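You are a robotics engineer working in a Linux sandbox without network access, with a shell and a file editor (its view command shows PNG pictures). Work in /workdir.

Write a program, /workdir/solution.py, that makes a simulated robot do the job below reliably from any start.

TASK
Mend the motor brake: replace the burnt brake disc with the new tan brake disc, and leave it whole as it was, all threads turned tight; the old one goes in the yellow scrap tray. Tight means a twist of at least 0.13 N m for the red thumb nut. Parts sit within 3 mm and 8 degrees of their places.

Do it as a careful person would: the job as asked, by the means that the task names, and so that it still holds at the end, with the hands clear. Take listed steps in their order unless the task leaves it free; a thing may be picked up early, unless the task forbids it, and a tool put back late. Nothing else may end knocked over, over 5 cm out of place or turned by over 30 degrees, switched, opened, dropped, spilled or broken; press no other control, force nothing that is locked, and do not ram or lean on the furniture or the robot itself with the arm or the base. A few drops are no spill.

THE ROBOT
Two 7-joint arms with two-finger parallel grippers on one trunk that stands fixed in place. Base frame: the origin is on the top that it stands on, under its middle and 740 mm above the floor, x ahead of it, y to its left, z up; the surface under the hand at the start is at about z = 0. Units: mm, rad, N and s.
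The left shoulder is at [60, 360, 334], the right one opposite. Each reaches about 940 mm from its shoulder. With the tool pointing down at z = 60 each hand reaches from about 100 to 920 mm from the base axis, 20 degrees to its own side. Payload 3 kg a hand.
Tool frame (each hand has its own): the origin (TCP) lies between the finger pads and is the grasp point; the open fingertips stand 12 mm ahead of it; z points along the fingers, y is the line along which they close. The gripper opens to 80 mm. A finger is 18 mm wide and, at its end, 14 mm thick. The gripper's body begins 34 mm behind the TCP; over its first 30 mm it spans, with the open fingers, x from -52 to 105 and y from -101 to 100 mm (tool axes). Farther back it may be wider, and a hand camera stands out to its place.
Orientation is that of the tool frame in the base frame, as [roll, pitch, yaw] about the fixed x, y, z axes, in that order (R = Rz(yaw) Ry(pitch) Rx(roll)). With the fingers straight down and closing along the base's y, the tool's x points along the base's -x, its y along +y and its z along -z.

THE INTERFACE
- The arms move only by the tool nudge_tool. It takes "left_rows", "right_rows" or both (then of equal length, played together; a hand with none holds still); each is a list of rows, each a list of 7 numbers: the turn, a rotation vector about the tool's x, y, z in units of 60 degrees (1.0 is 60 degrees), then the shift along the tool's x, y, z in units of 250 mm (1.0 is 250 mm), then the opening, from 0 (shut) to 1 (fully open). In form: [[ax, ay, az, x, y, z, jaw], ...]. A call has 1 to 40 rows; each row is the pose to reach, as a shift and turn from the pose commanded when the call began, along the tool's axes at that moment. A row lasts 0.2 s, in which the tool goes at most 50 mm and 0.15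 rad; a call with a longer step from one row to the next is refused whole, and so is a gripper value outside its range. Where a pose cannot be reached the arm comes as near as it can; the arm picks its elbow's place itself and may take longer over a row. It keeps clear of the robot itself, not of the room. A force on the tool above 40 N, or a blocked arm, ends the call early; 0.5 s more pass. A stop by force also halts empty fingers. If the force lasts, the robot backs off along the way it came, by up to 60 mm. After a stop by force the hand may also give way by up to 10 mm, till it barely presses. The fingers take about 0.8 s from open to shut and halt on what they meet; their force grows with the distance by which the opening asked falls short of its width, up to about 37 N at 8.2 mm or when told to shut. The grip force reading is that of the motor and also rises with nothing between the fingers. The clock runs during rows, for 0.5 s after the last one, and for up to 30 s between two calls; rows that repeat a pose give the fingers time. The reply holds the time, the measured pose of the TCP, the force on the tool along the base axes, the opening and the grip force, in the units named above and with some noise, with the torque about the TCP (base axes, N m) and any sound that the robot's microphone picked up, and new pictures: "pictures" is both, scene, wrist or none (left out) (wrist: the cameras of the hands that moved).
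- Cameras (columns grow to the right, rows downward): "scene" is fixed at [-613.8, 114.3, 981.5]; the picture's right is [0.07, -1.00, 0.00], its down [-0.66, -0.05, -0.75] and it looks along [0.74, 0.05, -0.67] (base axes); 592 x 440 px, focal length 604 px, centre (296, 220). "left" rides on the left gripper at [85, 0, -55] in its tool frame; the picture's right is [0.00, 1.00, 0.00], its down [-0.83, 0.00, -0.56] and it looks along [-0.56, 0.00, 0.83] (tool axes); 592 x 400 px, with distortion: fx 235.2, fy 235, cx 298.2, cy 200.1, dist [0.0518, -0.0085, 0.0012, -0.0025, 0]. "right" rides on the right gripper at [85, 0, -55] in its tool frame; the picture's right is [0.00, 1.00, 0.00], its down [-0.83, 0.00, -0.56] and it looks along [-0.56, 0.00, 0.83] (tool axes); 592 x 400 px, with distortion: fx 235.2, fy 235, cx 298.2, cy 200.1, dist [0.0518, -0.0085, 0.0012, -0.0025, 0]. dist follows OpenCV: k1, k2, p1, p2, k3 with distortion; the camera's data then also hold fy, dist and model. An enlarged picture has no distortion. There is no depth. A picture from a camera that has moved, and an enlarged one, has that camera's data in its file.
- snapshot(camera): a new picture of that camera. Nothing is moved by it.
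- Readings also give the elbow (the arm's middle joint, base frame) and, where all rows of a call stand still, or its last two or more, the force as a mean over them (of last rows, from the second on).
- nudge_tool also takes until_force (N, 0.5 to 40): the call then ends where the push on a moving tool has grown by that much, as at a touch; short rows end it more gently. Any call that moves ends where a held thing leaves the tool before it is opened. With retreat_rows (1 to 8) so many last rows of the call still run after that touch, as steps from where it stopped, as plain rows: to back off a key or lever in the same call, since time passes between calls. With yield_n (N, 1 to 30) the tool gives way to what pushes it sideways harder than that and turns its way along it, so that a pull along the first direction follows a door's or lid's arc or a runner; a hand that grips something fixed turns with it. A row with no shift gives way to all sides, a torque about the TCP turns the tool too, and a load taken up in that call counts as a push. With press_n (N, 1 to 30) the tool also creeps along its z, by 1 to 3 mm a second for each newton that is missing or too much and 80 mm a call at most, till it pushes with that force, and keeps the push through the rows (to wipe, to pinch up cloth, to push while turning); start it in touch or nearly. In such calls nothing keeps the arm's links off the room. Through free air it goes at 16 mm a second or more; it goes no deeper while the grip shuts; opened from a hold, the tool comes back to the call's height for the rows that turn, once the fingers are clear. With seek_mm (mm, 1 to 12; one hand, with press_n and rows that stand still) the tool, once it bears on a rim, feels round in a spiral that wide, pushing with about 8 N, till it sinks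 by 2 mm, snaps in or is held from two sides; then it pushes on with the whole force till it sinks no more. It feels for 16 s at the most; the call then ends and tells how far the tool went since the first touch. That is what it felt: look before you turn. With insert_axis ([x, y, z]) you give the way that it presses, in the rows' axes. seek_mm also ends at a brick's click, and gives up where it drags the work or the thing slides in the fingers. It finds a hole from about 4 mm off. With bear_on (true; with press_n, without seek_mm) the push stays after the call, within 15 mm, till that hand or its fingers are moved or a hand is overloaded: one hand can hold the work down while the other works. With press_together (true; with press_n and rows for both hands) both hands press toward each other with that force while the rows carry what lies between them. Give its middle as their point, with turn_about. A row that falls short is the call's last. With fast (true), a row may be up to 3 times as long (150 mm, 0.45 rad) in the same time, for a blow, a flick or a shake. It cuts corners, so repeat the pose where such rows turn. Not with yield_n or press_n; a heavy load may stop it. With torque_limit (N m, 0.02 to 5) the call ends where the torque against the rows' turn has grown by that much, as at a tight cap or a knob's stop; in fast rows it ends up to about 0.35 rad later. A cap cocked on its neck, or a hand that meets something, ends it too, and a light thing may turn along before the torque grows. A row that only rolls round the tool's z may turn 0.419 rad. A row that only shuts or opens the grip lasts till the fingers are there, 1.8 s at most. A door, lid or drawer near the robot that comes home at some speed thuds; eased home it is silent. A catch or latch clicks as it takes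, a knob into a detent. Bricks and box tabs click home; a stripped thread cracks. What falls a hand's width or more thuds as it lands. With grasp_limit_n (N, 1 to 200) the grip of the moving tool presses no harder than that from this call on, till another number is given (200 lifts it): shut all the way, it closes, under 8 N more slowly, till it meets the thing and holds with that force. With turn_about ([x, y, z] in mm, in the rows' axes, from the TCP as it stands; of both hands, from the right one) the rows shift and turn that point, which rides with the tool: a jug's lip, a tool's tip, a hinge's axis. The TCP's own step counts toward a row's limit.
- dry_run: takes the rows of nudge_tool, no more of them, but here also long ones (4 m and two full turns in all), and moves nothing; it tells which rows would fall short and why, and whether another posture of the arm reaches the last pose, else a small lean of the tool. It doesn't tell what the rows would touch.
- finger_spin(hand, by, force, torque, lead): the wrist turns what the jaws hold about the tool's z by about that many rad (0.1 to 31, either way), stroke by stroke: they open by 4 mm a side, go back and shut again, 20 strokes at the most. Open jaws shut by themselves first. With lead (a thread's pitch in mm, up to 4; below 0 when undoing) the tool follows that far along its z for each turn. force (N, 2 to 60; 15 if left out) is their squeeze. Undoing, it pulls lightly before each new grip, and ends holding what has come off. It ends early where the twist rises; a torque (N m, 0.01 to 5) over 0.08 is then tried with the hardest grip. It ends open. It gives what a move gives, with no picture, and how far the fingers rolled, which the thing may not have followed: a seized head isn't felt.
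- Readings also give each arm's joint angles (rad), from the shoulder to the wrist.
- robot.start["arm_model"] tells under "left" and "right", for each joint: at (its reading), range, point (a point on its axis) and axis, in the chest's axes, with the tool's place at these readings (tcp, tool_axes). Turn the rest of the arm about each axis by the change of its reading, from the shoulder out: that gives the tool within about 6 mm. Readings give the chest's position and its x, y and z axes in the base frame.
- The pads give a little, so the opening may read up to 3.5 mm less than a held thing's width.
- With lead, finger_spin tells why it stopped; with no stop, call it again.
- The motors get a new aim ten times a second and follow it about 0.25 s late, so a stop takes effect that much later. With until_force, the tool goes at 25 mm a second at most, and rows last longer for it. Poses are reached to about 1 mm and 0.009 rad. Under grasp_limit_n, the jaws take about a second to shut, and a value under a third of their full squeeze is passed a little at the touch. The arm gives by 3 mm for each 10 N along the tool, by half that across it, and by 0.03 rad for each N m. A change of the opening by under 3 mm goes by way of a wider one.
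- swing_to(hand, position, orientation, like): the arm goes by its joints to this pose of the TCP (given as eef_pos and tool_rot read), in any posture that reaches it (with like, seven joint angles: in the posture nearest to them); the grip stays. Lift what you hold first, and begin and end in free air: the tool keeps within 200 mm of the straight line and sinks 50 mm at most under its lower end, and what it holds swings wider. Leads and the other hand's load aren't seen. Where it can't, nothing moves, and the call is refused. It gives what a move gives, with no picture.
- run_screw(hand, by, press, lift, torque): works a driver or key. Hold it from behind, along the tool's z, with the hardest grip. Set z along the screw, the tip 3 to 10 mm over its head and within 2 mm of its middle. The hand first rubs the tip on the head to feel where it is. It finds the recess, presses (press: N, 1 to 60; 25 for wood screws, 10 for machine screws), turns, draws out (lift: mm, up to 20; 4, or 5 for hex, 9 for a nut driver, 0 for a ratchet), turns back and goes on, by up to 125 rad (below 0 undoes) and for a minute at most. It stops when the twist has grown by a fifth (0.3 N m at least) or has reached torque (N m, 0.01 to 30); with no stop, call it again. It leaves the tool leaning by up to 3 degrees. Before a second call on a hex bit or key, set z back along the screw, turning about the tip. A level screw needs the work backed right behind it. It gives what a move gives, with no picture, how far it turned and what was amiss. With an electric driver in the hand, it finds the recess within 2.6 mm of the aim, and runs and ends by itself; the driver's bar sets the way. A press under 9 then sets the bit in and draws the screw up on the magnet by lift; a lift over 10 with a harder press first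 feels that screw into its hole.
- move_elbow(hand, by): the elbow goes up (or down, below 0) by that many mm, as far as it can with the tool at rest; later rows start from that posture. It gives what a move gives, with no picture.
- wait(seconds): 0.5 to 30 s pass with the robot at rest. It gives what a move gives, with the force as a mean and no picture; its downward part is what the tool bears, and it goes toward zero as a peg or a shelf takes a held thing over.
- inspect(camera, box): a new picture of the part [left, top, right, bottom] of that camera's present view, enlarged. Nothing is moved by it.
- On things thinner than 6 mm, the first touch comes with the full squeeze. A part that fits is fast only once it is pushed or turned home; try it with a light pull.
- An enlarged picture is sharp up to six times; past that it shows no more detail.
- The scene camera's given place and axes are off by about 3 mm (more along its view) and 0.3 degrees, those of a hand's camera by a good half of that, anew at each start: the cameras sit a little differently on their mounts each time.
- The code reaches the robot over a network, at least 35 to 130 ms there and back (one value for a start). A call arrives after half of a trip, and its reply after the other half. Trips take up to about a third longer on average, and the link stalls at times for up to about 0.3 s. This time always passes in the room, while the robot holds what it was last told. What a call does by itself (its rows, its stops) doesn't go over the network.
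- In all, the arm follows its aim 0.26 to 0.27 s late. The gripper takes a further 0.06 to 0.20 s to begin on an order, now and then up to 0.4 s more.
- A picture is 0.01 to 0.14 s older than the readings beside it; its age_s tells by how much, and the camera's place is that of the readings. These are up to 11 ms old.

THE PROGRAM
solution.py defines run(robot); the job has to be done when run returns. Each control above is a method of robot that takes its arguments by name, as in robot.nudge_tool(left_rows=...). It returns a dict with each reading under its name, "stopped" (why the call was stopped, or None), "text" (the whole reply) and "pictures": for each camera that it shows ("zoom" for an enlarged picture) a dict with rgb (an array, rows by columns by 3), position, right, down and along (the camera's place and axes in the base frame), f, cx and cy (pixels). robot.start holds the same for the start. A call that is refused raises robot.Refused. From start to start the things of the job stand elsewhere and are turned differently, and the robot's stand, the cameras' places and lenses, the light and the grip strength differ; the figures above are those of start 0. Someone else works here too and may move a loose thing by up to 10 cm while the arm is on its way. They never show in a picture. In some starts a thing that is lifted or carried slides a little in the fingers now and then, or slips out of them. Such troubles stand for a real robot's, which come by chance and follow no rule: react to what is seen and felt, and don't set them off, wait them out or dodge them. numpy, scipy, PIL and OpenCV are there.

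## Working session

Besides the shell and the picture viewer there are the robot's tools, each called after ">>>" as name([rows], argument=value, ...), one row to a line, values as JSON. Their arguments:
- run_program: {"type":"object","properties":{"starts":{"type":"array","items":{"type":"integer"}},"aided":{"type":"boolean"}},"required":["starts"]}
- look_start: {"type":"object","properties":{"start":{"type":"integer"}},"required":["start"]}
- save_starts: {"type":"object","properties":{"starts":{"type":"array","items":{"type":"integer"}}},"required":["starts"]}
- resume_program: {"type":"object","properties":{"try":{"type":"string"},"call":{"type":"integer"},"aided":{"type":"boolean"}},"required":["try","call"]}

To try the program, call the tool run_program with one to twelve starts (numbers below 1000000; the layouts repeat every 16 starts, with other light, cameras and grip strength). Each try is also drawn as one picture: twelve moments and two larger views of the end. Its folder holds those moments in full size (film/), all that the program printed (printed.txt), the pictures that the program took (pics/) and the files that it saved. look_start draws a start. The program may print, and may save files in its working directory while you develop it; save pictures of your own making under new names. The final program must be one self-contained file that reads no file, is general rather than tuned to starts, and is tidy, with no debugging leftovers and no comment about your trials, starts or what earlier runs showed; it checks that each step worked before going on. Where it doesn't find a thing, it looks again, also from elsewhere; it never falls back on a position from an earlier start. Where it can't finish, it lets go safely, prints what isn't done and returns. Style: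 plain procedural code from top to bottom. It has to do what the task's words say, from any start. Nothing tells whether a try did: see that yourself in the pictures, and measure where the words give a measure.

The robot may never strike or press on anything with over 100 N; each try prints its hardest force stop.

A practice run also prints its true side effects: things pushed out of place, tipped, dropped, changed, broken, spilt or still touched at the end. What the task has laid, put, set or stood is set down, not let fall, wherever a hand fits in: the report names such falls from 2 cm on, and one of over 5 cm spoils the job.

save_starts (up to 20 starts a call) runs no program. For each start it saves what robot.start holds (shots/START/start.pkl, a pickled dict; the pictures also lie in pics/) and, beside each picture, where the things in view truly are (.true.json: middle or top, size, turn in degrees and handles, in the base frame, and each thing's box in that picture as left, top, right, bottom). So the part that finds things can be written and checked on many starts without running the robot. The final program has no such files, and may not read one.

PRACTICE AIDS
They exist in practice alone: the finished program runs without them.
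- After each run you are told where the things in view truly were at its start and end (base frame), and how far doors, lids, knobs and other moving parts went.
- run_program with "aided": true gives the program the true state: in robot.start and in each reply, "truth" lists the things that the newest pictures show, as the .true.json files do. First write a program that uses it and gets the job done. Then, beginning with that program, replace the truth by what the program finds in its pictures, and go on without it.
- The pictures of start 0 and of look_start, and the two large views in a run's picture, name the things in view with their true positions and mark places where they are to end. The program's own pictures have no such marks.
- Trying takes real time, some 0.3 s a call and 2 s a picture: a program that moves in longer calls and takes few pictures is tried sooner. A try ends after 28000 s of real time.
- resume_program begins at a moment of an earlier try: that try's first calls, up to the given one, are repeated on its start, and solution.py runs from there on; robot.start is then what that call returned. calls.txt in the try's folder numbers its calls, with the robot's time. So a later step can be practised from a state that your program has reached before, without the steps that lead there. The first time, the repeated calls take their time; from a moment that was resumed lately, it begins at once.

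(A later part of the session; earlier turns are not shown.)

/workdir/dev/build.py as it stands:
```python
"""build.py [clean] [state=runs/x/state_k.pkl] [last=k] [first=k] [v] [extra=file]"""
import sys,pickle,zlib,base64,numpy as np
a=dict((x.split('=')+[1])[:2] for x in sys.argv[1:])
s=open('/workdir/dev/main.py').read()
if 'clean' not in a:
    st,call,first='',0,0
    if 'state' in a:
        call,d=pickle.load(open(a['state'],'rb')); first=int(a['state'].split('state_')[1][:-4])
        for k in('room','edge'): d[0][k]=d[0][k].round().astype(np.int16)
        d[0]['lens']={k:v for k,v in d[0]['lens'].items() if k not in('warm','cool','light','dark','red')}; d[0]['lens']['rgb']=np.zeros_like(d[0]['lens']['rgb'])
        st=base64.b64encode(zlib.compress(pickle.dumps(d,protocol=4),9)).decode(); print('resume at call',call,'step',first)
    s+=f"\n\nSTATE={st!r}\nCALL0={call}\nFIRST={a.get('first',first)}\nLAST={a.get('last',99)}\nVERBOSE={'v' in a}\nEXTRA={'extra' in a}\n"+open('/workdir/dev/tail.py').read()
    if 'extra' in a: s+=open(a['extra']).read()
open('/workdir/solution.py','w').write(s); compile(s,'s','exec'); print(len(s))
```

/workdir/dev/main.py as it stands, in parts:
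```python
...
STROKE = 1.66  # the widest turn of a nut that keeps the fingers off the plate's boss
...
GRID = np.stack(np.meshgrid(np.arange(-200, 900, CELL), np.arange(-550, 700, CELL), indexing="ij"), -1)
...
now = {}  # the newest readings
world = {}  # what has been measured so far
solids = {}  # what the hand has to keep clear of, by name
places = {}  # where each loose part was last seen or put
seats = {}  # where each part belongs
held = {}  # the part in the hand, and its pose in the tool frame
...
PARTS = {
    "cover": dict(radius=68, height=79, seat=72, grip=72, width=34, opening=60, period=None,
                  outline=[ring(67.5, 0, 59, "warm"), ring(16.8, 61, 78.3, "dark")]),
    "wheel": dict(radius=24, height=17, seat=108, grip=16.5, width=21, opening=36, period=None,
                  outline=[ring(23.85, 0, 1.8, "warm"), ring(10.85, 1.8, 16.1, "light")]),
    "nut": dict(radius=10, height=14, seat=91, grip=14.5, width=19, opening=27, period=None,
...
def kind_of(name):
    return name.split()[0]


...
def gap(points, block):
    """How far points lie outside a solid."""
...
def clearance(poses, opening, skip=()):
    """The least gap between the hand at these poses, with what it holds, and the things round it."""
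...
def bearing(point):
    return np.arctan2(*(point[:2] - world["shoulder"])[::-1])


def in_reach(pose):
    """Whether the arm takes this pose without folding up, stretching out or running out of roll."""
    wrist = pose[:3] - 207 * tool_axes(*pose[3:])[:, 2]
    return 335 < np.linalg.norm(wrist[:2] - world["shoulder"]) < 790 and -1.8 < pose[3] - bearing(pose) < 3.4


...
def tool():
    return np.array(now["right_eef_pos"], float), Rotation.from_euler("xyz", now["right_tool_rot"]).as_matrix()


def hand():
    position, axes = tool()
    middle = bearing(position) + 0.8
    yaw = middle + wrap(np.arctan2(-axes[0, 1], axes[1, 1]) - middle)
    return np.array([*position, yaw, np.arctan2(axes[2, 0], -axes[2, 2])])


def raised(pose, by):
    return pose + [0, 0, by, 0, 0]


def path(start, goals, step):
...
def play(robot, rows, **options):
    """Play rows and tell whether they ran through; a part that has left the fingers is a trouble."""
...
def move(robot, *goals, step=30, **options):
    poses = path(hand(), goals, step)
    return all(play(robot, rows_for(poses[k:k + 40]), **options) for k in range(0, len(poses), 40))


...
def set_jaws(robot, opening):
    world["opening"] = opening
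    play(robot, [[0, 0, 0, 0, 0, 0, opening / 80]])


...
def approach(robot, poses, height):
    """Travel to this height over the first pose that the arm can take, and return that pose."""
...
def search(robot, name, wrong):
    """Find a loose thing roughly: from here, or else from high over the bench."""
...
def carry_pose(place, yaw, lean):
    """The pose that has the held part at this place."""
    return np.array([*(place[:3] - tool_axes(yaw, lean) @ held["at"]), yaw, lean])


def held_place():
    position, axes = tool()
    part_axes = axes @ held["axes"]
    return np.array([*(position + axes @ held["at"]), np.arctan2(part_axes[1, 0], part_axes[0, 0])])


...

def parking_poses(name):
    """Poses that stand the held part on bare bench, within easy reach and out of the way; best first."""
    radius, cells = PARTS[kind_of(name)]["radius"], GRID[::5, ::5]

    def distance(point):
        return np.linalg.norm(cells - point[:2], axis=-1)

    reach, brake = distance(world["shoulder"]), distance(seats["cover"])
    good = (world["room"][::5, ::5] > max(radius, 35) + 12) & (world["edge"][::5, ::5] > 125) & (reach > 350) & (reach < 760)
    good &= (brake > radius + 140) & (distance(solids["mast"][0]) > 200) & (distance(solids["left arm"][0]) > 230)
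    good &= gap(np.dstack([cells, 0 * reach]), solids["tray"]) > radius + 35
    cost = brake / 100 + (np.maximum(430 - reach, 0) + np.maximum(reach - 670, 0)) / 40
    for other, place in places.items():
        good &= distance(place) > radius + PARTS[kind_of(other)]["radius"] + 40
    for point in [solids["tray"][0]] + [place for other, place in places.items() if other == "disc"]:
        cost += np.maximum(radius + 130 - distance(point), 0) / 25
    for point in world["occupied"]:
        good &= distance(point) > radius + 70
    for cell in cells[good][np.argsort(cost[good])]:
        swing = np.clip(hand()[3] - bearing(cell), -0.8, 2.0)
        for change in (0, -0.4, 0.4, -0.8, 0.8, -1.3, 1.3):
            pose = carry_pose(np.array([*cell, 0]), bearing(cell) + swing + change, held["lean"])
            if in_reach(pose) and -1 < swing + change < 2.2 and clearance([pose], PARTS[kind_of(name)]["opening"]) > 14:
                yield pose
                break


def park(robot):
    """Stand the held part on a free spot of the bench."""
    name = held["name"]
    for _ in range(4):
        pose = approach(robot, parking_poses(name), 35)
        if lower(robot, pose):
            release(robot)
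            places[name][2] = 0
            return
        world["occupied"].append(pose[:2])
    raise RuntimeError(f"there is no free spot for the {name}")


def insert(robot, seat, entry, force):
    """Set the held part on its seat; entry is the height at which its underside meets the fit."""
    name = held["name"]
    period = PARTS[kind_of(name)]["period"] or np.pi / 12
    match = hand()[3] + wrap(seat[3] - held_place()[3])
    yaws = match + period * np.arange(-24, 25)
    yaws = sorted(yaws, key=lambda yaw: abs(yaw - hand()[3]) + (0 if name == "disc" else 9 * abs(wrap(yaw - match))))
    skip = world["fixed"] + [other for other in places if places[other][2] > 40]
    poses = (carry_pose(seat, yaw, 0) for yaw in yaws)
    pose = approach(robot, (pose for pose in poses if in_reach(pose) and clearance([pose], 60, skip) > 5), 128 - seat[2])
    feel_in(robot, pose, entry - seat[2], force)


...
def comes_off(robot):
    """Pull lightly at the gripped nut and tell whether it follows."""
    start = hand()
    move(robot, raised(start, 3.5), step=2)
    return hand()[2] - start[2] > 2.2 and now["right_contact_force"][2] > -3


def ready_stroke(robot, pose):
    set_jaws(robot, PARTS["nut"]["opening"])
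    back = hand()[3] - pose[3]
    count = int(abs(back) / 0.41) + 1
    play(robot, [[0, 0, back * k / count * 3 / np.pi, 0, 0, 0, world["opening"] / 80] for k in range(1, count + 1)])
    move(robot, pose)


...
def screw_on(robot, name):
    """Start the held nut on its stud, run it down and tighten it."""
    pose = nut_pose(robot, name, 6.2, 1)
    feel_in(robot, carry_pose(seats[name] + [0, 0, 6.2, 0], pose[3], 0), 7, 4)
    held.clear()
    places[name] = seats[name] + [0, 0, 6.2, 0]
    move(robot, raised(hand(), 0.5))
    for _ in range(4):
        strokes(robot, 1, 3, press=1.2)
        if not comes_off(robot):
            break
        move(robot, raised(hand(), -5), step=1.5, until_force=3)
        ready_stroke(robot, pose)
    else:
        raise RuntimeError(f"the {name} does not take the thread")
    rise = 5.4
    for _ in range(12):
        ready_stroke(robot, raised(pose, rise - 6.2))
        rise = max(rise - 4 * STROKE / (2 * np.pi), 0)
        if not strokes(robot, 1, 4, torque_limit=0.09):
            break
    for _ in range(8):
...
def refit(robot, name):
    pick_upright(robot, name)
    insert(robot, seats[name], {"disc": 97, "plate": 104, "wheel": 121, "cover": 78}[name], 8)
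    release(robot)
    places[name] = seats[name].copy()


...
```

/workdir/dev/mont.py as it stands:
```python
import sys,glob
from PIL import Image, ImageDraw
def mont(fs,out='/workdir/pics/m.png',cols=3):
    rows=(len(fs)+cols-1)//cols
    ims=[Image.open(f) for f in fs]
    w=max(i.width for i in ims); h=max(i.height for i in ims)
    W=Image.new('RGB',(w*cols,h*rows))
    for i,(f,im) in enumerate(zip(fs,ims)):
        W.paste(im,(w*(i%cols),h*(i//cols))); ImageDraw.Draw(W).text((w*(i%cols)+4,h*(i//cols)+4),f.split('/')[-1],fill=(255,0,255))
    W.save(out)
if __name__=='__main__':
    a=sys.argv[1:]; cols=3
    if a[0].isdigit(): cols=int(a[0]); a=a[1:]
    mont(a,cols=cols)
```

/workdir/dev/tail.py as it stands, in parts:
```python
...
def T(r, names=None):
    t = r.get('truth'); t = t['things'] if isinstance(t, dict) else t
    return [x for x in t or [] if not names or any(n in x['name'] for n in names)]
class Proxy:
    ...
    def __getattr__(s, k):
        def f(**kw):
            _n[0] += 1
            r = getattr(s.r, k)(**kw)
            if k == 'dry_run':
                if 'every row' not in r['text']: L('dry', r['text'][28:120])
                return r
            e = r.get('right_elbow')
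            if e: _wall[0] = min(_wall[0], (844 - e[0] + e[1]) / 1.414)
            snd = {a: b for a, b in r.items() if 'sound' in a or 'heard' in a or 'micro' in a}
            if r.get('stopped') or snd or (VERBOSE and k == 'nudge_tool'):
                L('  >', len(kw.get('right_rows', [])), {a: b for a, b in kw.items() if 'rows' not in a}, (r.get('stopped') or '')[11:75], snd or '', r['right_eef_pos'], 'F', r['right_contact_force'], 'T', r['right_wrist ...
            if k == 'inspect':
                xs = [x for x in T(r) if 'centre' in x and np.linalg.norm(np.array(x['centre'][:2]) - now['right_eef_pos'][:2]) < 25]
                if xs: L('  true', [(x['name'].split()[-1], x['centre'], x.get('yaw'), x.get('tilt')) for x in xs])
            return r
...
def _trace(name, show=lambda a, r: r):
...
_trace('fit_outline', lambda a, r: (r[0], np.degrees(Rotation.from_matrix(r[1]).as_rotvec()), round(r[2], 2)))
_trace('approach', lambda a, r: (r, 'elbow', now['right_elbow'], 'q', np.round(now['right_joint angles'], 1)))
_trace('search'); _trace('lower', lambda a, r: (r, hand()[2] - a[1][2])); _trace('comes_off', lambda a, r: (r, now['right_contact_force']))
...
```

View /workdir/pics/m.png

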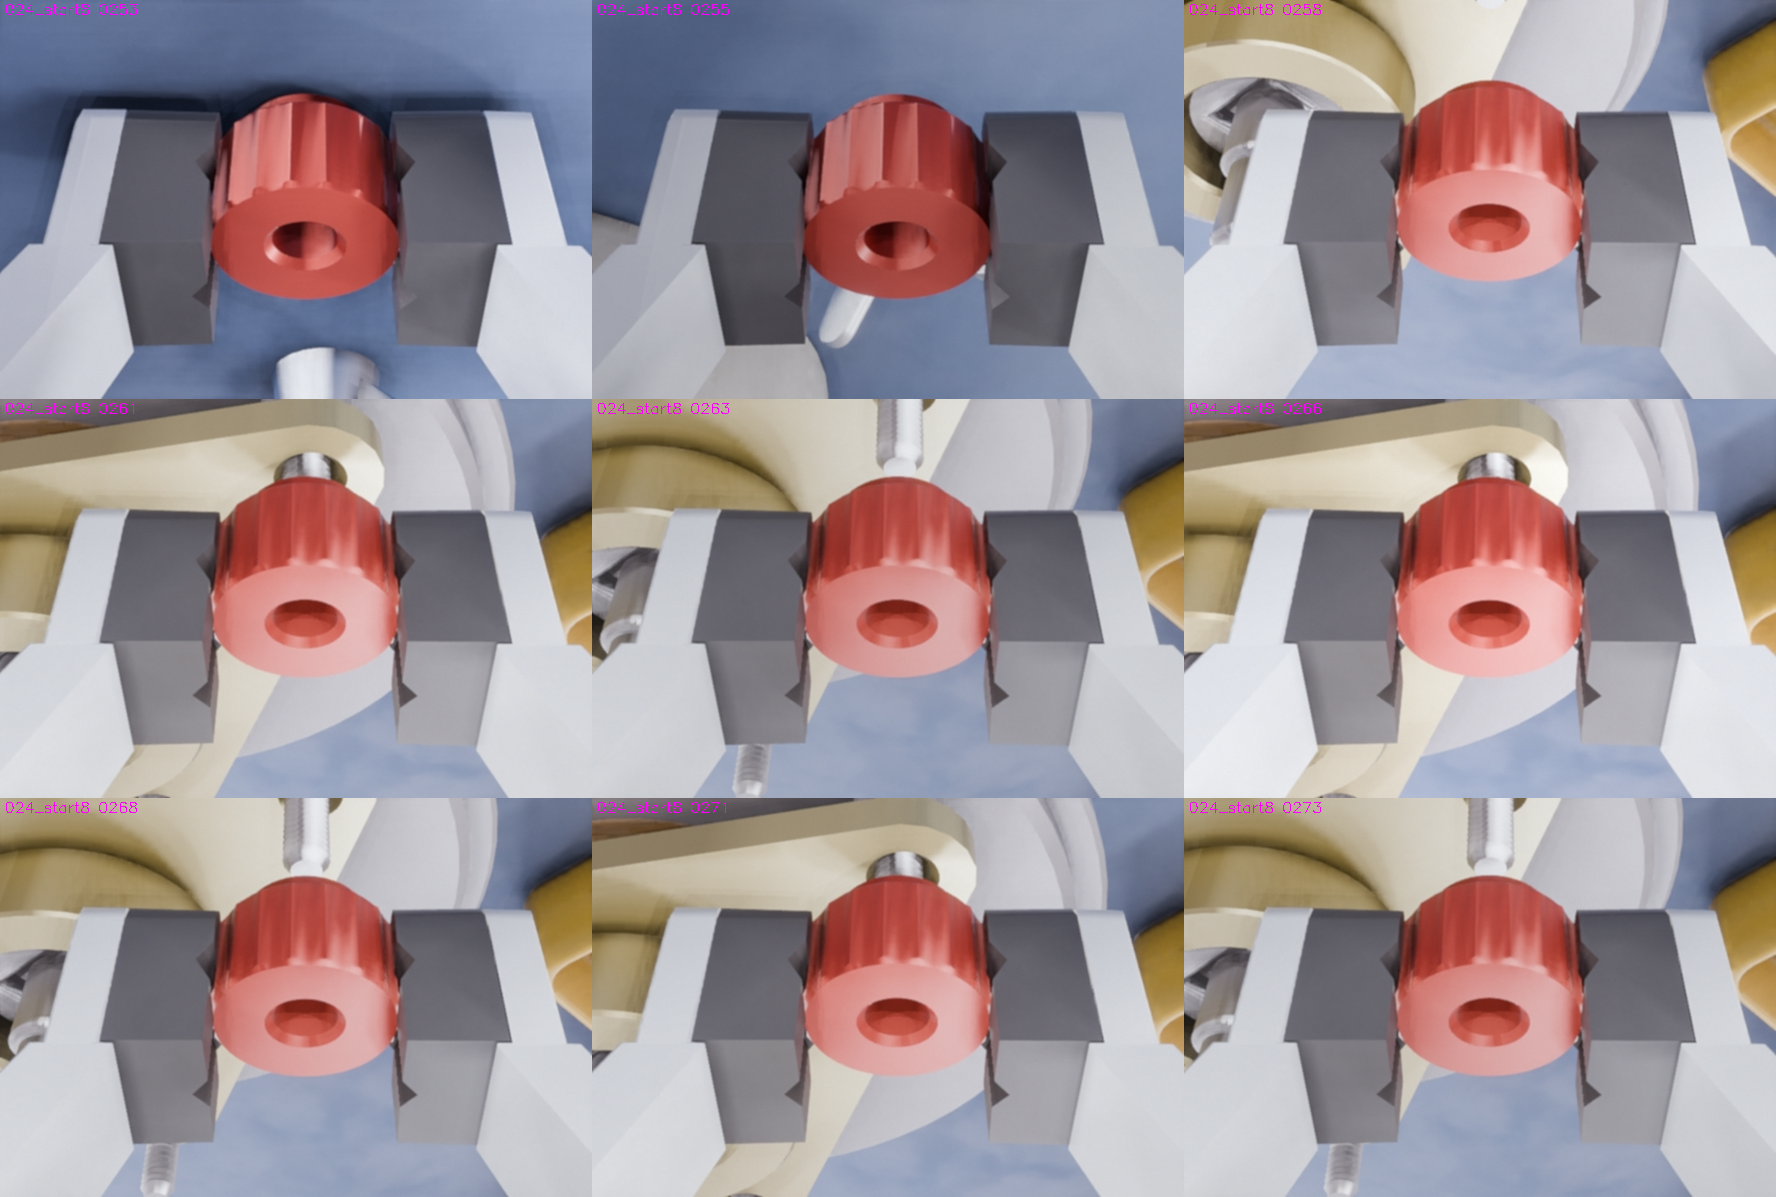

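```bash
cd /workdir && cat > dev/ed.py <<'E'
import re
P='/workdir/dev/main.py'
class Ed:
    def __init__(s): s.t=open(P).read()
    def rep(s,a,b):
        assert s.t.count(a)==1,(s.t.count(a),a); s.t=s.t.replace(a,b)
    def fn(s,name,new):
        m=re.search(r'^def '+name+r'\(.*?(?=^\S|\Z)',s.t[0:],re.S|re.M)
        i=m.start(); j=re.search(r'\n\n\n|\Z',s.t[i:]).start()+i
        s.t=s.t[:i]+new.strip('\n')+s.t[j:] if new else s.t[:i]+s.t[j+3:]
    def save(s): compile(s.t,'m','exec'); open(P,'w').write(s.t.rstrip('\n')+'\n')
E
python3 - <<'E'
import sys; sys.path.insert(0,'/workdir/dev')
from ed import Ed
e=Ed()
e.fn('settle','')
e.fn('parking_poses','''
def parking_poses(name):
    """Poses that stand the held part on bare bench, within easy reach and out of the way; best first."""
    radius, cells = PARTS[kind_of(name)]["radius"], GRID[::4, ::4]

    def distance(point):
        return np.linalg.norm(cells - point[:2], axis=-1)

    reach, brake = distance(world["shoulder"]), distance(seats["cover"])
    tall = 50 * (name == "cover")
    # Each margin with the least that it may be, and what it should be.
    margins = [(world["room"][::4, ::4] - radius, 12, 25), (world["edge"][::4, ::4] - radius, 45, 130),
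               (reach, 360, 420), (-reach, -775, -690), (brake - radius, 105 + tall, 135 + tall), (cells[..., 0], 60, 130),
               (distance(solids["mast"][0]), 150, 200), (distance(solids["left arm"][0]), 190, 240),
               (gap(np.dstack([cells, 0 * reach]), solids["tray"]) - radius, 15 + tall, 40 + tall)]
    for other, place in places.items():
        wide = 50 * ("cover" in (name, other))
        margins.append((distance(place) - radius - PARTS[kind_of(other)]["radius"], 22 + wide / 2, 45 + wide))
    margins += [(distance(point) - radius, 70, 80) for point in world["occupied"]]
    good = np.all([margin > least for margin, least, _ in margins], axis=0)
    cost = brake / 200 + sum(np.clip((fair - margin) / (fair - least), 0, 1) ** 2 for margin, least, fair in margins)
    for cell in cells[good][np.argsort(cost[good])][:150]:
        swing = np.clip(hand()[3] - bearing(cell), -0.8, 2.0)
        for change in (0, -0.4, 0.4, -0.8, 0.8, -1.3, 1.3):
            pose = carry_pose(np.array([*cell, 0]), bearing(cell) + swing + change, held["lean"])
            if in_reach(pose) and -1 < swing + change < 2.2 and clearance([pose], PARTS[kind_of(name)]["opening"]) > 14:
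                yield pose
                break
''')
e.fn('feel_in','''
def feel_in(robot, pose, depth):
    """Lower the held part into its fit, feeling round about wherever it stands up on an edge."""
    move(robot, raised(pose, depth + 6), step=5, until_force=4)
    for twist in (0, 0, 0.07, -0.14, 0.21, -0.28):
        if twist:
            play(robot, [[0, 0, twist * k / 8 * 3 / np.pi, 0, 0, 0, 0] for k in range(1, 9)], press_n=6, torque_limit=0.12)
        play(robot, [[0] * 7] * 5, press_n=10, seek_mm=4)
        if hand()[2] < pose[2] + 4.5:
            return
    raise RuntimeError(f"the {held['name']} does not go on")
''')
e.rep('''def insert(robot, seat, entry, force):''','''def insert(robot, seat, entry):''')
e.rep('''feel_in(robot, pose, entry - seat[2], force)''','''feel_in(robot, pose, entry - seat[2])''')
e.rep('''{"disc": 97, "plate": 104, "wheel": 121, "cover": 78}[name], 8)''','''{"disc": 121, "plate": 104, "wheel": 121, "cover": 78}[name])''')
e.rep('''    pose = approach(robot, (pose for pose in poses if in_reach(pose) and clearance([pose], 60, skip) > 5), 128 - seat[2])''',
'''    pose = approach(robot, (pose for pose in poses if in_reach(pose) and clearance([pose], 60, skip) > 5), 135 - seat[2])''')
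e.rep('''pose[3], 0), 7, 4)''','''pose[3], 0), 7)''')
e.rep('''    move(robot, raised(hand(), 0.5))
    for _ in range(4):
        strokes(robot, 1, 3, press=1.2)
        if not comes_off(robot):
            break
        move(robot, raised(hand(), -5), step=1.5, until_force=3)
        ready_stroke(robot, pose)
''','''    for _ in range(4):
        ready_stroke(robot, pose)
        strokes(robot, 1, 3, press_n=4)
        if not comes_off(robot):
            break
        move(robot, raised(hand(), -5), step=1.5, until_force=3)
''')
e.fn('strokes','''
def strokes(robot, way, count, **options):
    """Turn the nut between the open fingers (way 1 does it up) and end with it gripped."""
    set_jaws(robot, 0)
    rolls = [[0, 0, way * STROKE * k / 4 * 3 / np.pi, 0, 0, 0] for k in range(5)]
    forth, back = [roll + [0] for roll in rolls], [roll + [PARTS["nut"]["opening"] / 80] for roll in rolls[::-1]]
    return play(robot, forth[1:] + (back + forth) * (count - 1), **options)
''')
e.save()
s=open('/workdir/dev/tail.py').read()
s=s.replace('''_trace('approach', lambda a, r: (r, 'elbow', now['right_elbow'], 'q', np.round(now['right_joint angles'], 1)))''',
'''NAMES = {'cover': 'cover', 'wheel': 'wheel', 'nut': 'thumb', 'plate': 'plate', 'disc': 'brake disc'}
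def truly():
    if not held: return ''
    p = held_place(); xs = [x for x in T(now, [NAMES[kind_of(held['name'])]])]
    if not xs: return 'unseen'
    mid = p[:3] + tool()[1] @ held['axes'] @ [10 * 0, 0, PARTS[kind_of(held['name'])]['height'] / 2]
    x = min(xs, key=lambda x: np.linalg.norm(x['centre'] - mid))
    return 'HELD', held['name'], (x['centre'] - mid).round(1), x.get('tilt'), now['right_grip_width']
_trace('approach', lambda a, r: (r, 'q', np.round(now['right_joint angles'], 1), truly()))''')
s=s.replace("(r.get('stopped') or '')[11:75]","(r.get('stopped') or '').replace('(right hand): the force on the tool changed by as much as', 'touch').replace('(right hand): ', '')[:60]")
open('/workdir/dev/tail.py','w').write(s)
E
python3 dev/build.py v
```

```text
48366
```

>>> run_program(starts=[0,8,9,3], aided=true)

```text
start 0: the program ran to its end; ended at 485 s after 222 calls; force stops 0; side effects: none; picture: runs/025_start0/film.png
truly, at the start (base frame, mm): tan brake disc middle [360.0, 115.0, 10.0], turned -164.0 degrees; brake cover middle [293.0, 187.0, 112.0], turned -135.0 degrees; brk scrap top [202.0, -4.0, 4.0], turned -135.0 degrees; leaflet middle [612.0, 23.0, 133.0], turned -130.0 degrees; wing nut middle [356.0, -16.0, 10.0], turned -147.0 degrees
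truly, at the end (base frame, mm): tan brake disc middle [360.0, 115.0, 10.0], turned -164.0 degrees; pressure plate middle [297.0, 350.0, 9.0], turned -158.0 degrees; red thumb nut middle [340.0, 38.0, 7.0], turned -140.0 degrees; red thumb nut middle [435.0, 75.0, 7.0], turned -63.0 degrees; red thumb nut middle [400.0, 26.0, 7.0], turned -142.0 degrees; code wheel middle [147.0, 134.0, 9.0], turned -135.0 degrees; brake cover middle [531.0, 217.0, 40.0], turned -135.0 degrees; burnt brake disc middle [209.0, 32.0, 14.0], turned -124.0 degrees; brk scrap top [202.0, -4.0, 4.0], turned -135.0 degrees; yellow scrap tray middle [202.0, -4.0, 15.0], turned -135.0 degrees; wing nut middle [356.0, -16.0, 10.0], turned -147.0 degrees; leaflet middle [612.0, 23.0, 133.0], turned -130.0 degrees
put the burnt disc in the tray: the hand met something on its way
put the burnt disc in the tray: the hand met something on its way
put the burnt disc in the tray: the hand met something on its way
put the burnt disc in the tray: the hand met something on its way
put the burnt disc in the tray: the hand met something on its way
Not done: put the burnt disc in the tray

start 8: the program ran to its end; ended at 940 s after 426 calls; force stops 0; side effects: none; picture: runs/025_start8/film.png
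truly, at the start (base frame, mm): tan brake disc middle [165.0, 152.0, 10.0], turned -172.0 degrees; brake cover middle [293.0, 187.0, 112.0], turned -135.0 degrees; brk scrap top [202.0, -4.0, 4.0], turned -135.0 degrees; leaflet middle [694.0, 206.0, 133.0], turned -137.0 degrees; wing nut middle [356.0, -16.0, 10.0], turned -147.0 degrees
truly, at the end (base frame, mm): brake cover middle [293.0, 187.0, 112.0], turned -136.0 degrees; burnt brake disc middle [200.0, -2.0, 14.0], turned -123.0 degrees; brk scrap top [202.0, -4.0, 4.0], turned -135.0 degrees; yellow scrap tray middle [202.0, -4.0, 15.0], turned -135.0 degrees; wing nut middle [356.0, -16.0, 10.0], turned -147.0 degrees; leaflet middle [694.0, 206.0, 133.0], turned -137.0 degrees

start 9: the program ran to its end; ended at 981 s after 426 calls; force stops 0; side effects: none; picture: runs/025_start9/film.png
truly, at the start (base frame, mm): tan brake disc middle [363.0, 128.0, 10.0], turned -64.0 degrees; brake cover middle [223.0, 117.0, 112.0], turned -135.0 degrees; brk scrap top [131.0, -74.0, 4.0], turned -135.0 degrees; leaflet middle [581.0, -57.0, 133.0], turned -135.0 degrees
truly, at the end (base frame, mm): brake cover middle [223.0, 117.0, 112.0], turned -135.0 degrees; burnt brake disc middle [131.0, -73.0, 14.0], turned -85.0 degrees; brk scrap top [131.0, -74.0, 4.0], turned -135.0 degrees; yellow scrap tray middle [131.0, -74.0, 15.0], turned -135.0 degrees; wing nut middle [285.0, -87.0, 10.0], turned -147.0 degrees; leaflet middle [581.0, -57.0, 133.0], turned -135.0 degrees

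start 3: the program ran to its end; ended at 45 s after 39 calls; force stops 0; side effects: none; picture: runs/025_start3/film.png
truly, at the start (base frame, mm): tan brake disc middle [167.0, 204.0, 10.0], turned 75.0 degrees; brake cover middle [223.0, 117.0, 112.0], turned -135.0 degrees; brk scrap top [131.0, -74.0, 4.0], turned -135.0 degrees; leaflet middle [523.0, 116.0, 133.0], turned -139.0 degrees
truly, at the end (base frame, mm): tan brake disc middle [167.0, 204.0, 10.0], turned 75.0 degrees; brake cover middle [223.0, 117.0, 113.0], turned -125.0 degrees; brk scrap top [131.0, -74.0, 4.0], turned -135.0 degrees; leaflet middle [523.0, 116.0, 133.0], turned -139.0 degrees; wing nut middle [285.0, -87.0, 10.0], turned -147.0 degrees; yellow scrap tray middle [131.0, -74.0, 15.0], turned -135.0 degrees
take off the cover: the cover slipped out of the fingers
take off the cover: the hand cannot get there
take off the cover: the hand cannot get there
take off the cover: the hand cannot get there
take off the cover: the hand cannot get there
Not done: take off the cover
```

```bash
cd /workdir && sed -n '/===== 11/,/===== 14/p' runs/025_start9/log.txt | cut -c1-170; sed -n '/===== 16/,$p' runs/025_start9/log.txt | grep -v "> [0-9]* {} " | cut -c1-170
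```

```text
 210 461.4 ===== 11 fit the new disc real 629 wall 215
 211 461.4 > 1 {} [130.0, -72.0, 57.8] F [0.1, 0.3, 0.3] T 0.0 w 38.4
 213 462.2 > 26 {} [361.6, 129.2, 82.6] F [-0.6, -0.9, -0.3] T 0.0 w 38.4
 213 468.8 approach (([362.2 , 127.4 , 22. , 2.58, 0. ]), 'q', ([ 0.3, 0.6, 0.7, 2.1, -0.7, 0.7, -1.1]), '')
 214 468.8 true [('disc', [363.0, 128.0, 10.0], -64.0, 0)]
 214 468.8 fit_outline (([363.81, 127.54, 0. ]), ([0., 0., 0.]), (1.0))
 214 468.8 square_turn 26.240473
 215 468.8 > 4 {} [363.3, 126.8, 46.1] F [0.0, -0.3, -0.4] T 0.02 w 38.4
 216 470.4 > 7 {'until_force': 6} [363.6, 127.7, 21.6] F [0.1, 0.5, -0.6] T 0.04 w 38.4
 217 472.4 > 1 {} [363.7, 127.6, 21.7] F [0.1, 0.3, -0.1] T -0.01 w 25.2
 217 473.5 grasp ('disc', ([ 0.19, -0. , 21.7 ]), 25.2, 36.0, [0.1, 0.3, -0.1])
 219 473.5 > 12 {} [222.7, 115.8, 156.6] F [-0.7, 0.1, -1.8] T 0.01 w 25.2
 219 476.9 approach (([223.11, 116.26, 99.7 , 2.91, 0. ]), 'q', ([ 0.2, 0.3, 1. , 2.4, -0.4, 0.7, -1.4]), ('HELD', 'disc', ([-0.8, 0.3, 0.6]), 0, 25.2))
 220 476.9 > 2 {'until_force': 4} [224.1, 116.0, 148.5] F [0.6, 0.9, -0.3] T 0.0 w 25.2
 221 477.9 > 5 {'press_n': 10, 'seek_mm': 4} [223.7, 116.3, 98.5] F [0.6, 1.7, 5.3] T -0.01 w 25.2
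 221 498.8 feel_in [ 0.59 0.04 -1.2 -0.02 0. ]
 222 498.8 > 1 {} [223.6, 116.1, 98.5] F [-0.1, -0.5, 0.2] T -0.02 w 38.1
 223 500.4 > 2 {} [223.1, 115.7, 126.5] F [-0.2, 0.1, -0.5] T -0.02 w 38.1
 223 501.5 ===== 12 refit the pressure plate real 687 wall 215
 224 501.5 > 1 {} [222.7, 115.2, 126.5] F [-0.1, -0.4, 0.8] T -0.01 w 56.5
 226 502.5 > 14 {} [509.0, 145.8, 79.3] F [0.5, 1.3, 0.7] T 0.01 w 56.5
 226 506.6 approach (([507.57, 145.52, 19.5 , 2.33, 0. ]), 'q', ([ 0.4, 0.8, 0.6, 1.7, -0.6, 0.8, -1.2]), '')
 227 506.6 true [('plate', [516.0, 137.0, 9.0], -135.0, 0)]
 227 506.6 fit_outline (([507.8 , 145.34, 0. ]), ([ 0. , 0. , -45.28]), (0.96))
 228 506.6 > 3 {} [506.7, 145.4, 43.5] F [-0.1, -0.1, -0.2] T 0.0 w 56.5
 229 508.0 > 7 {'until_force': 6} [507.5, 145.6, 19.8] F [-0.4, 0.2, 0.3] T 0.0 w 56.5
 230 510.0 > 1 {} [507.7, 145.6, 20.1] F [-0.3, 0.5, -0.7] T 0.0 w 45.9
 230 511.6 grasp ('plate', ([ 0.3, 0. , 20.1]), 45.9, 35.6, [-0.3, 0.5, -0.7])
 232 511.6 > 17 {} [223.2, 115.6, 154.0] F [-0.2, 0.9, -2.8] T 0.01 w 45.9
 232 515.9 approach (([223.09, 116.43, 106.1 , 2.32, 0. ]), 'q', ([ 0.3, 0.3, 0.9, 2.4, -0.3, 0.6, -0.8]), ('HELD', 'plate', ([ 7.6, -7.4, 0.6]), 0, 45.9))
 233 515.9 > 5 {'until_force': 4} [223.5, 116.1, 129.9] F [-0.6, -0.4, -3.1] T 0.0 w 45.9
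 234 517.5 > 5 {'press_n': 10, 'seek_mm': 4} [223.3, 114.9, 104.9] F [9.6, 7.7, 3.3] T -0.07 w 45.5
 234 536.4 feel_in [ 0.21 -1.53 -1.2 -0.07 -0. ]
 235 536.4 > 1 {} [223.4, 114.9, 104.9] F [-0.3, -0.1, -0.3] T -0.02 w 56.4
 236 538.3 > 2 {} [220.0, 112.5, 131.6] F [0.3, 0.3, -0.6] T -0.05 w 56.4
 236 539.3 ===== 13 refit and tighten nut 1 real 741 wall 215
 237 539.3 > 1 {} [219.7, 112.6, 131.7] F [0.0, -0.4, 0.0] T 0.0 w 27.8
 239 540.6 > 10 {} [363.3, 49.4, 74.2] F [-0.3, -0.6, -0.7] T 0.04 w 27.8
 239 543.8 approach (([363.68, 50.02, 14.5 , 2.24, 0. ]), 'q', ([ 0.3, 0.5, 0.6, 2.3, -0.6, 0.5, -0.9]), '')
 240 543.8 true [('nut', [363.0, 50.0, 7.0], -96.0, 0)]
 240 543.8 fit_outline (([363.47, 50.17, 0. ]), ([ 0. , 0. , -15.01]), (0.97))
 241 543.8 > 3 {} [364.0, 50.3, 38.5] F [0.2, 0.3, -0.1] T 0.01 w 27.8
 242 545.2 > 7 {'until_force': 6} [363.7, 50.0, 14.2] F [0.4, 0.2, 0.0] T 0.03 w 27.8
 243 547.2 > 1 {} [363.7, 50.0, 14.0] F [-0.4, 0.5, 1.0] T 0.03 w 19.1
 243 548.3 grasp ('nut 1', ([-0.22, 0. , 14. ]), 19.1, 36.3, [-0.4, 0.5, 1.0])
 245 548.3 > 23 {} [256.8, 81.8, 141.6] F [0.1, 0.6, 0.9] T -0.02 w 19.1
 245 553.8 approach (([257.77, 81.4 , 111.7 , 3.18, 0. ]), 'q', ([ 0.1, 0.3, 1. , 2.4, -0.5, 0.6, -1.7]), ('HELD', 'nut 1', ([-0.5, 0.2, 0.4]), 0, 19.1))
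 246 553.8 > 4 {'until_force': 4} [257.9, 81.1, 125.0] F [-0.5, 0.1, 1.4] T 0.0 w 19.1
 247 555.2 > 5 {'press_n': 10, 'seek_mm': 4} stopped in row 5 it sank and bears again, or is held from tw [257.8, 82.0, 111.0] F [0.4, -0.8, 0.6] T 0.01 w 19.2
 247 562.0 feel_in [-0.19 0.59 -0.2 0. 0. ]
 248 562.0 > 1 {} [257.8, 82.1, 111.0] F [-0.4, 0.8, -0.4] T -0.02 w 26.7
 249 563.3 > 1 {} [257.8, 82.0, 111.0] F [0.3, 0.2, -1.2] T -0.02 w 26.7
 250 564.2 > 1 {} [257.7, 81.0, 112.3] F [-0.6, 0.3, -0.4] T -0.01 w 26.7
 251 565.1 > 1 {} [257.6, 82.0, 112.4] F [0.2, 2.9, -0.3] T 0.01 w 19.0
 252 566.5 > 24 {'press_n': 4} [257.3, 81.6, 112.3] F [-1.0, -0.3, 2.9] T -0.01 w 19.0
 253 575.8 > 2 {} [257.3, 81.6, 112.3] F [-0.1, 2.1, -6.3] T -0.01 w 19.0
 253 576.8 comes_off (False_, [-0.1, 2.1, -6.3])
 254 576.8 > 1 {} [257.3, 81.7, 112.4] F [-0.7, -1.2, -0.5] T -0.04 w 27.0
 255 578.3 > 5 {} [257.5, 81.4, 115.0] F [-0.1, 0.0, -0.3] T -0.04 w 27.0
 256 579.9 > 1 {} [257.6, 81.8, 110.7] F [0.1, 0.4, 0.7] T 0.0 w 27.0
 257 580.8 > 1 {} [257.7, 82.2, 110.7] F [-1.5, 2.5, 0.2] T 0.02 w 18.9
 258 581.9 > 34 {'torque_limit': 0.09} [257.5, 82.0, 110.7] F [-2.3, 4.3, -0.5] T 0.0 w 18.9
 259 592.2 > 1 {} [257.6, 81.9, 110.6] F [0.6, 0.0, 0.4] T 0.02 w 26.9
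 260 594.6 > 5 {} [258.3, 81.0, 110.7] F [0.2, 0.5, -0.1] T 0.02 w 26.9
 261 596.3 > 1 {} [258.1, 81.2, 109.7] F [-0.1, 0.1, 0.1] T -0.02 w 26.9
 262 597.1 > 1 {} [257.7, 82.1, 109.8] F [2.2, 2.2, -1.1] T 0.03 w 18.8
 263 598.2 > 34 {'torque_limit': 0.09} [257.4, 81.4, 109.4] F [-0.1, 0.6, 0.0] T 0.01 w 18.8
 264 608.4 > 1 {} [257.4, 81.4, 109.4] F [-0.1, 0.1, -0.7] T -0.01 w 26.9
 265 609.5 > 5 {} [257.9, 81.3, 109.6] F [-0.2, -0.2, 0.7] T -0.01 w 26.9
 266 611.1 > 1 {} [257.7, 81.1, 108.7] F [-0.8, 0.3, 0.7] T 0.0 w 26.9
 267 612.0 > 1 {} [257.7, 81.8, 108.5] F [0.0, 1.7, -0.4] T -0.03 w 18.8
 268 613.2 > 34 {'torque_limit': 0.09} [257.3, 82.0, 108.3] F [-0.1, 0.7, 0.8] T -0.02 w 18.8
 269 623.5 > 1 {} [257.4, 82.0, 108.3] F [-0.6, 0.8, 0.0] T -0.02 w 26.7
 270 624.8 > 5 {} [257.0, 82.2, 108.7] F [-0.4, 0.6, -1.2] T -0.01 w 26.7
 271 626.4 > 1 {} [257.7, 81.0, 107.6] F [-0.6, -0.5, 0.1] T -0.03 w 26.7
 272 627.3 > 1 {} [257.6, 82.1, 107.9] F [0.1, 5.9, 0.6] T -0.01 w 18.9
 273 628.5 > 34 {'torque_limit': 0.09} [257.6, 81.3, 107.9] F [-3.7, 1.1, -0.6] T -0.02 w 18.9
 274 639.0 > 1 {} [257.6, 81.3, 107.9] F [1.0, -1.0, -0.5] T -0.04 w 27.1
 275 641.0 > 5 {} [258.5, 81.0, 107.9] F [0.3, -0.2, -0.4] T 0.01 w 27.1
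 276 642.6 > 1 {} [256.9, 80.8, 106.5] F [-0.2, 0.2, 0.4] T 0.0 w 27.1
 277 643.5 > 1 {} [256.8, 81.7, 106.9] F [1.0, 2.8, -0.3] T 0.02 w 19.2
 278 644.5 > 34 {'torque_limit': 0.09} [257.2, 81.3, 106.5] F [-1.7, -0.3, 0.7] T 0.0 w 19.0
 279 654.7 > 1 {} [257.2, 81.3, 106.5] F [-0.7, -0.6, 0.0] T -0.02 w 26.8
 280 656.0 > 5 {} [256.8, 80.8, 106.5] F [-0.2, 0.8, -0.5] T 0.04 w 26.8
 281 657.7 > 1 {} [258.3, 82.0, 105.7] F [0.9, -0.4, 0.8] T -0.01 w 26.8
 282 658.5 > 1 {} [258.3, 82.0, 105.8] F [-0.1, -0.4, 0.3] T 0.02 w 19.2
 283 659.6 > 34 {'torque_limit': 0.09} stopped in row 5 the torque grew by the amount asked; the co [257.6, 81.1, 105.0] F [0.0, 0.9, -1.2] T -0.01 w 26.9
 284 661.2 > 1 {} [257.5, 81.1, 105.0] F [-1.0, 0.3, 0.1] T 0.01 w 26.9
 285 662.0 > 4 {} [257.0, 81.4, 105.8] F [0.2, 0.1, 0.5] T -0.03 w 26.9
 286 663.5 > 1 {} [258.3, 81.0, 104.3] F [0.2, -0.1, 0.2] T 0.0 w 26.9
 287 664.3 > 1 {} [258.4, 81.9, 104.8] F [-0.5, 3.2, 0.6] T -0.01 w 19.0
 288 665.6 > 34 {'torque_limit': 0.22} stopped in row 4 the torque grew by the amount asked; the co [258.4, 81.8, 104.9] F [1.3, 0.4, 0.7] T -0.13 w 19.0
 289 667.4 > 1 {} [258.4, 81.8, 104.8] F [-0.2, 0.2, -0.1] T -0.01 w 26.9
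 290 669.0 > 2 {} [258.1, 81.6, 135.1] F [-0.9, -0.4, -0.2] T 0.0 w 26.9
 290 670.0 ===== 14 refit and tighten nut 2 real 921 wall 215
 398 936.6 ===== 16 refit the code wheel real 1293 wall 215
 401 941.1 approach (([316.21, -9.59, 16.5 , 2.68, 0. ]), 'q', ([ 0.4, 0.3, 0.5, 2.6, -0.4, 0.3, -1.5]), '')
 402 941.1 true [('wheel', [316.0, -11.0, 9.0], -89.0, 0)]
 402 941.1 fit_outline (([316.81, -10.99, 0. ]), ([0. , 0. , 0.79]), (0.96))
 404 942.5 > 7 {'until_force': 6} [317.1, -10.4, 16.8] F [0.1, 0.8, 1.1] T 0.02 w 35.7
 405 945.8 grasp ('wheel', ([-0. , 0. , 16.6]), 20.7, 36.2, [0.6, -0.2, 0.6])
 407 951.0 approach (([223.3 , 116.21, 124.6 , 1.88, 0. ]), 'q', ([ 0.6, 0.2, 0.7, 2.4, -0.2, 0.6, -0.5]), ('HELD', 'wheel', ([-0.2, 1. , 0.4]), 0, 20.6))
 408 951.0 > 2 {'until_force': 4} [224.0, 115.9, 144.2] F [0.2, 0.1, 0.2] T 0.02 w 20.6
 409 952.1 > 5 {'press_n': 10, 'seek_mm': 4} stopped in row 5 it sank and bears again, or is held from tw {'heard': 'snap'} [222.8, 115.7, 124.5] F [0.8, -0.1, 0.7] T -0.
 409 955.5 feel_in [-0.5 -0.51 -0.1 -0.01 0. ]
 411 957.5 ===== 17 refit the cover real 1316 wall 215
 414 962.2 approach (([364.47, 314.06, 72. , 1.84, 0. ]), 'q', ([ 0.8, 0.9, 0.5, 1.3, -0.4, 1. , -0.5]), '')
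 415 962.2 true [('cover', [364.0, 314.0, 40.0], -135.0, 0)]
 415 962.2 fit_outline (([365.07, 313.98, -2.77]), ([0. , 0. , 0.11]), (0.98))
 417 963.6 > 7 {'until_force': 6} [365.0, 313.7, 72.5] F [-0.8, -0.4, 0.6] T 0.01 w 59.9
 418 966.9 grasp ('cover', ([-0.25, -0. , 72.3 ]), 33.3, 35.9, [-0.3, 0.1, 0.9])
 420 971.0 approach (([223.36, 115.97, 144.3 , 1.83, 0. ]), 'q', ([ 0.6, 0.1, 0.7, 2.4, -0.1, 0.7, -0.6]), ('HELD', 'cover', ([-0.6, 0.2, -0.4]), 0, 33.1))
 421 971.0 > 11 {'until_force': 4} [223.2, 116.6, 156.5] F [-0.7, 0.4, -1.2] T 0.02 w 33.1
 422 973.8 > 5 {'press_n': 10, 'seek_mm': 4} stopped in row 5 it sank and bears again, or is held from tw {'heard': 'snap'} [223.0, 115.6, 144.5] F [1.0, 1.2, -0.7] T -0.
 422 976.1 feel_in [-0.36 -0.37 0.2 -0. 0. ]
 426 980.6 ===== end real 1342 wall 215
```

```bash
cd /workdir && sed -n '/===== 10/,$p' runs/025_start0/log.txt | cut -c1-200 | head -22; echo; sed -n '/===== 2/,$p' runs/025_start3/log.txt | cut -c1-200 | head -24; grep -h HELD runs/025_start*/log.txt | sed 's/.*HELD//' | tr '\n' ' ' | sed "s/[',()]//g; s/  */ /g"
```

```text
 200 443.3 ===== 10 put the burnt disc in the tray real 615 wall 185
 201 443.3 > 1 {} [330.7, 241.1, 178.7] F [-0.5, -0.6, 0.5] T 0.02 w 38.4
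 203 446.5 > 5 {} [293.1, 187.4, 159.0] F [0.4, 0.8, 0.5] T -0.02 w 38.4
 203 448.6 approach (([293.69, 187.77, 100. , 0.99, 0. ]), 'q', ([ 0. , 1. , 1.3, 2. , -1.1, 1.1, 0.8]), '')
 204 448.6 > 3 {} [294.0, 188.8, 124.0] F [-0.4, 0.7, -0.1] T 0.02 w 38.4
 205 449.9 > 7 {'until_force': 6} [293.5, 187.7, 100.2] F [-0.1, 0.3, 0.6] T -0.01 w 38.4
 206 452.0 > 1 {} [293.7, 187.6, 100.2] F [0.1, -0.3, 0.3] T -0.03 w 25.2
 206 453.2 grasp ('disc old', ([-0.13, 0. , 22.2 ]), 25.2, 36.9, [0.1, -0.3, 0.3])
 208 453.2 > 11 {} stopped in row 10 the arm was blocked (forearm on something [217.8, 34.3, 160.2] F [-0.2, -1.0, -0.5] T -0.02 w 25.2
 208 457.2 !! put the burnt disc in the tray: the hand met something on its way
 210 457.2 > 4 {} stopped in row 3 the arm was blocked (forearm on something o [214.2, 33.5, 159.9] F [-0.5, -0.2, -1.1] T -0.02 w 25.2
 210 459.8 !! put the burnt disc in the tray: the hand met something on its way
 212 459.8 > 4 {} stopped in row 3 the arm was blocked (forearm on something o [212.7, 32.8, 159.7] F [-0.5, 0.3, -1.0] T 0.05 w 25.2
 212 462.4 !! put the burnt disc in the tray: the hand met something on its way
 214 462.4 > 4 {} stopped in row 3 the arm was blocked (forearm on something o [210.4, 32.0, 159.4] F [0.4, -0.1, 0.0] T 0.0 w 25.2
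 214 465.0 !! put the burnt disc in the tray: the hand met something on its way
 216 465.0 > 4 {} stopped in row 3 the arm was blocked (forearm on something o [208.5, 31.4, 159.3] F [0.3, -0.2, -0.2] T 0.0 w 25.2
 216 467.5 !! put the burnt disc in the tray: the hand met something on its way
 216 467.5 !! Not done: put the burnt disc in the tray
 217 467.5 > 40 {'until_force': 4} [208.8, 31.5, 41.2] F [0.2, -0.1, -1.3] T -0.01 w 25.2
 218 476.1 > 14 {'until_force': 4} stopped in row 7 touch was asked; the commanded pose now lie [209.3, 31.7, 26.2] F [0.1, -0.4, 0.4] T 0.01 w 25.2
 219 478.2 > 1 {} [208.2, 31.6, 26.0] F [-0.1, -0.3, -0.3] T 0.02 w 38.3

 14 14.9 ===== 2 take off the cover real 27 wall 279
 15 14.9 > 1 {} [192.1, 175.5, 406.2] F [-0.1, 0.3, -0.2] T 0.0 w 60.0
 17 17.4 > 10 {} [224.8, 116.0, 202.9] F [0.6, -0.8, 0.5] T -0.01 w 60.0
 17 20.4 approach (([222.34, 118.34, 144. , 1.41, 0. ]), 'q', ([ 0.8, 0.1, 0.4, 2.4, -0. , 0.7, -0.1]), '')
 18 20.4 true [('cover', [223.0, 117.0, 112.0], -135.0, 0)]
 18 20.4 fit_outline (([222.02, 117.07, 71.58]), ([0., 0., 0.]), (0.91))
 19 20.4 > 3 {} [221.0, 117.6, 169.2] F [-0.6, -0.3, -0.3] T 0.01 w 60.0
 20 21.9 > 7 {'until_force': 6} [221.9, 116.5, 143.5] F [0.4, 0.0, 0.4] T -0.02 w 60.0
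 21 23.9 > 1 {} [222.7, 116.4, 143.6] F [-0.8, -0.8, -0.2] T -0.01 w 33.1
 21 25.7 grasp ('cover', ([-0.56, 0. , 71.6 ]), 33.1, 40.2, [-0.8, -0.8, -0.2])
 23 25.7 > 17 {} stopped in row 7 the held thing left the tool; the commanded {'heard': 'pop'} [277.8, 161.8, 225.3] F [0.0, -0.2, -0.8] T 0.05 w 0.0
 23 27.9 !! take off the cover: the cover slipped out of the fingers
 24 27.9 > 1 {} [276.7, 161.6, 225.8] F [-0.5, -0.2, 0.1] T -0.01 w 10.1
 25 28.9 > 2 {} [275.3, 161.2, 260.5] F [0.2, 0.9, 0.6] T -0.01 w 10.1
 26 30.0 > 1 {} [275.3, 161.3, 260.4] F [0.3, 0.1, 0.4] T -0.03 w 60.5
 26 31.2 !! take off the cover: the hand cannot get there
 27 31.2 > 1 {} [275.3, 161.3, 260.4] F [0.0, 0.2, 0.4] T 0.03 w 70.4
 28 32.6 > 1 {} [276.5, 161.4, 260.4] F [0.3, 0.3, 0.4] T 0.0 w 70.4
 29 33.4 > 1 {} [276.5, 161.4, 260.3] F [0.3, -0.3, 0.3] T 0.01 w 60.4
 29 34.5 !! take off the cover: the hand cannot get there
 30 34.5 > 1 {} [276.5, 161.4, 260.3] F [0.9, -0.4, 0.6] T 0.01 w 70.8
 31 35.8 > 1 {} [275.6, 161.4, 260.2] F [0.4, 0.0, 0.5] T 0.0 w 70.8
 32 36.7 > 1 {} [275.6, 161.3, 260.2] F [-0.1, 0.5, 0.4] T -0.01 w 60.3
 32 37.8 !! take off the cover: the hand cannot get there
 cover [-0.9 -0.9 -0.1] 0 33.1 wheel [-0.5 -0. 0.1] 0 21.4 nut 1 [-0.5 0.3 -0.7] 1 18.8 nut 2 [-0.4 0.5 0.4] 0 18.5 nut 3 [ 0.4 -0.2 -0.4] 0 18.9 plate [ 4.9 -11.1 -0. ] 0 45.2 cover [-0.1 0.2 -0.2] 0 33.1 wheel [-0.1 0.6 0.1] 0 21.1 nut 1 [ 0.7 -0.2 0.3] 0 18.8 nut 2 [-0.8 -0.1 -0.6] 0 18.6 nut 3 [-0.2 -0. -2.4] 0 18.6 plate [ 8.5 -9.6 0.6] 0 45.7 plate [ 5. -12.4 0.5] 0 45.7 disc old [-0.3 -0.1 0.3] 0 25.3 disc [ 0.2 1.1 -2.5] 0 25.3 plate [ 8.9 -9.6 0.5] 0 45.6 nut 1 [0.7 0.1 0.3] 0 18.9 nut 2 [ 0.3 -1.4 0.1] 0 18.6 nut 3 [-0. 0.9 0.3] 0 18.8 wheel [ 0.4 -0.5 0. ] 0 20.7 cover [ 0.3 -0.3 0.6] 0 33.5 cover [0.3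 0.3 0.4] 0 32.8 wheel [ 0.3 -0.1 -0.1] 0 21.2 nut 1 [-1. 0.1 0.1] 0 18.9 nut 2 [-0.6 0.6 -0.2] 0 19.0 nut 3 [-0.3 0.3 1. ] 1 19.2 plate [ 8.5 -8.4 -0.1] 0 45.4 disc old [-0.1 0. 0.4] 0 25.4 disc [-0.8 0.3 0.6] 0 25.2 plate [ 7.6 -7.4 0.6] 0 45.9 nut 1 [-0.5 0.2 0.4] 0 19.1 nut 2 [-0.1 0.2 -0.2] 1 18.7 nut 3 [-0.6 -0.1 0.2] 0 18.7 wheel [-0.2 1. 0.4] 0 20.6 cover [-0.6 0.2 -0.4] 0 33.1 
```

```bash
cd /workdir && ls runs/025_start0/film | tr '\n' ' '; grep approach runs/025_start0/log.txt | sed 's/approach (//; s/HELD.*//' | awk '$1>60' | cut -c1-120 | tr -d "[](),'" | head -24; python3 dev/mont.py 2 $(ls runs/025_start0/film/* | tail -4)
```

```text
00_0s.png 01_21s.png 02_44s.png 03_68s.png 04_88s.png 05_146s.png 06_187s.png 07_242s.png 08_289s.png 09_340s.png 10_431s.png 11_485s.png  61 87.6 328.31 153.09 105.5  1.53 0.  q  0.7 0.4 0.4 2.1 -0.3 0.7 -0.3 
 93 183.3 339.64 38.24 13.5  2.56 0.  q  0.4 0.4 0.4 2.4 -0.5 0.4 -1.2 
 100 196.9 306.41 235.09 105.5  0.48 0.  q  0.9 0.5 0.3 1.8 -0.2 0.8 0.8 
 132 294.0 435.95 74.29 14.1  1.74 0.  q  0.5 0.6 0.4 2.1 -0.4 0.5 -0.6 
 139 306.1 246.35 175.13 105.5  2.57 0.  q  0.5 0.4 0.7 2.1 -0.5 0.7 -1.  
 171 406.1 399.48 26.16 13.7  2.85 0.  q  0.2 0.5 0.6 2.3 -0.7 0.5 -1.5 
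 178 416.5 293.69 187.77 105.5  2.65 0.  q  0.5 0.5 0.7 2.  -0.5 0.8 -1.2 
 187 427.1 291.82 362.22 19.4  2.24 0.  q  0.6 1.5 1.2 1.1 -1.3 1.3 -0.6 
 193 435.4 239.12 223.08 178.  2.57 0.  q  0.1 1.2 1.4 1.9 -1.2 1.3 -0.6 
 196 439.4 281.01 251.52 178.  1.77 0.  q  0.2 1.1 1.3 1.7 -1.1 1.3 0.1 
 199 443.3 330.58 241.28 178.  0.97 0.  q  0.2 1.  1.2 1.7 -1.  1.2 0.7 
 203 448.6 293.69 187.77 100.  0.99 0.  q  0.  1.  1.3 2.  -1.1 1.1 0.8 
```

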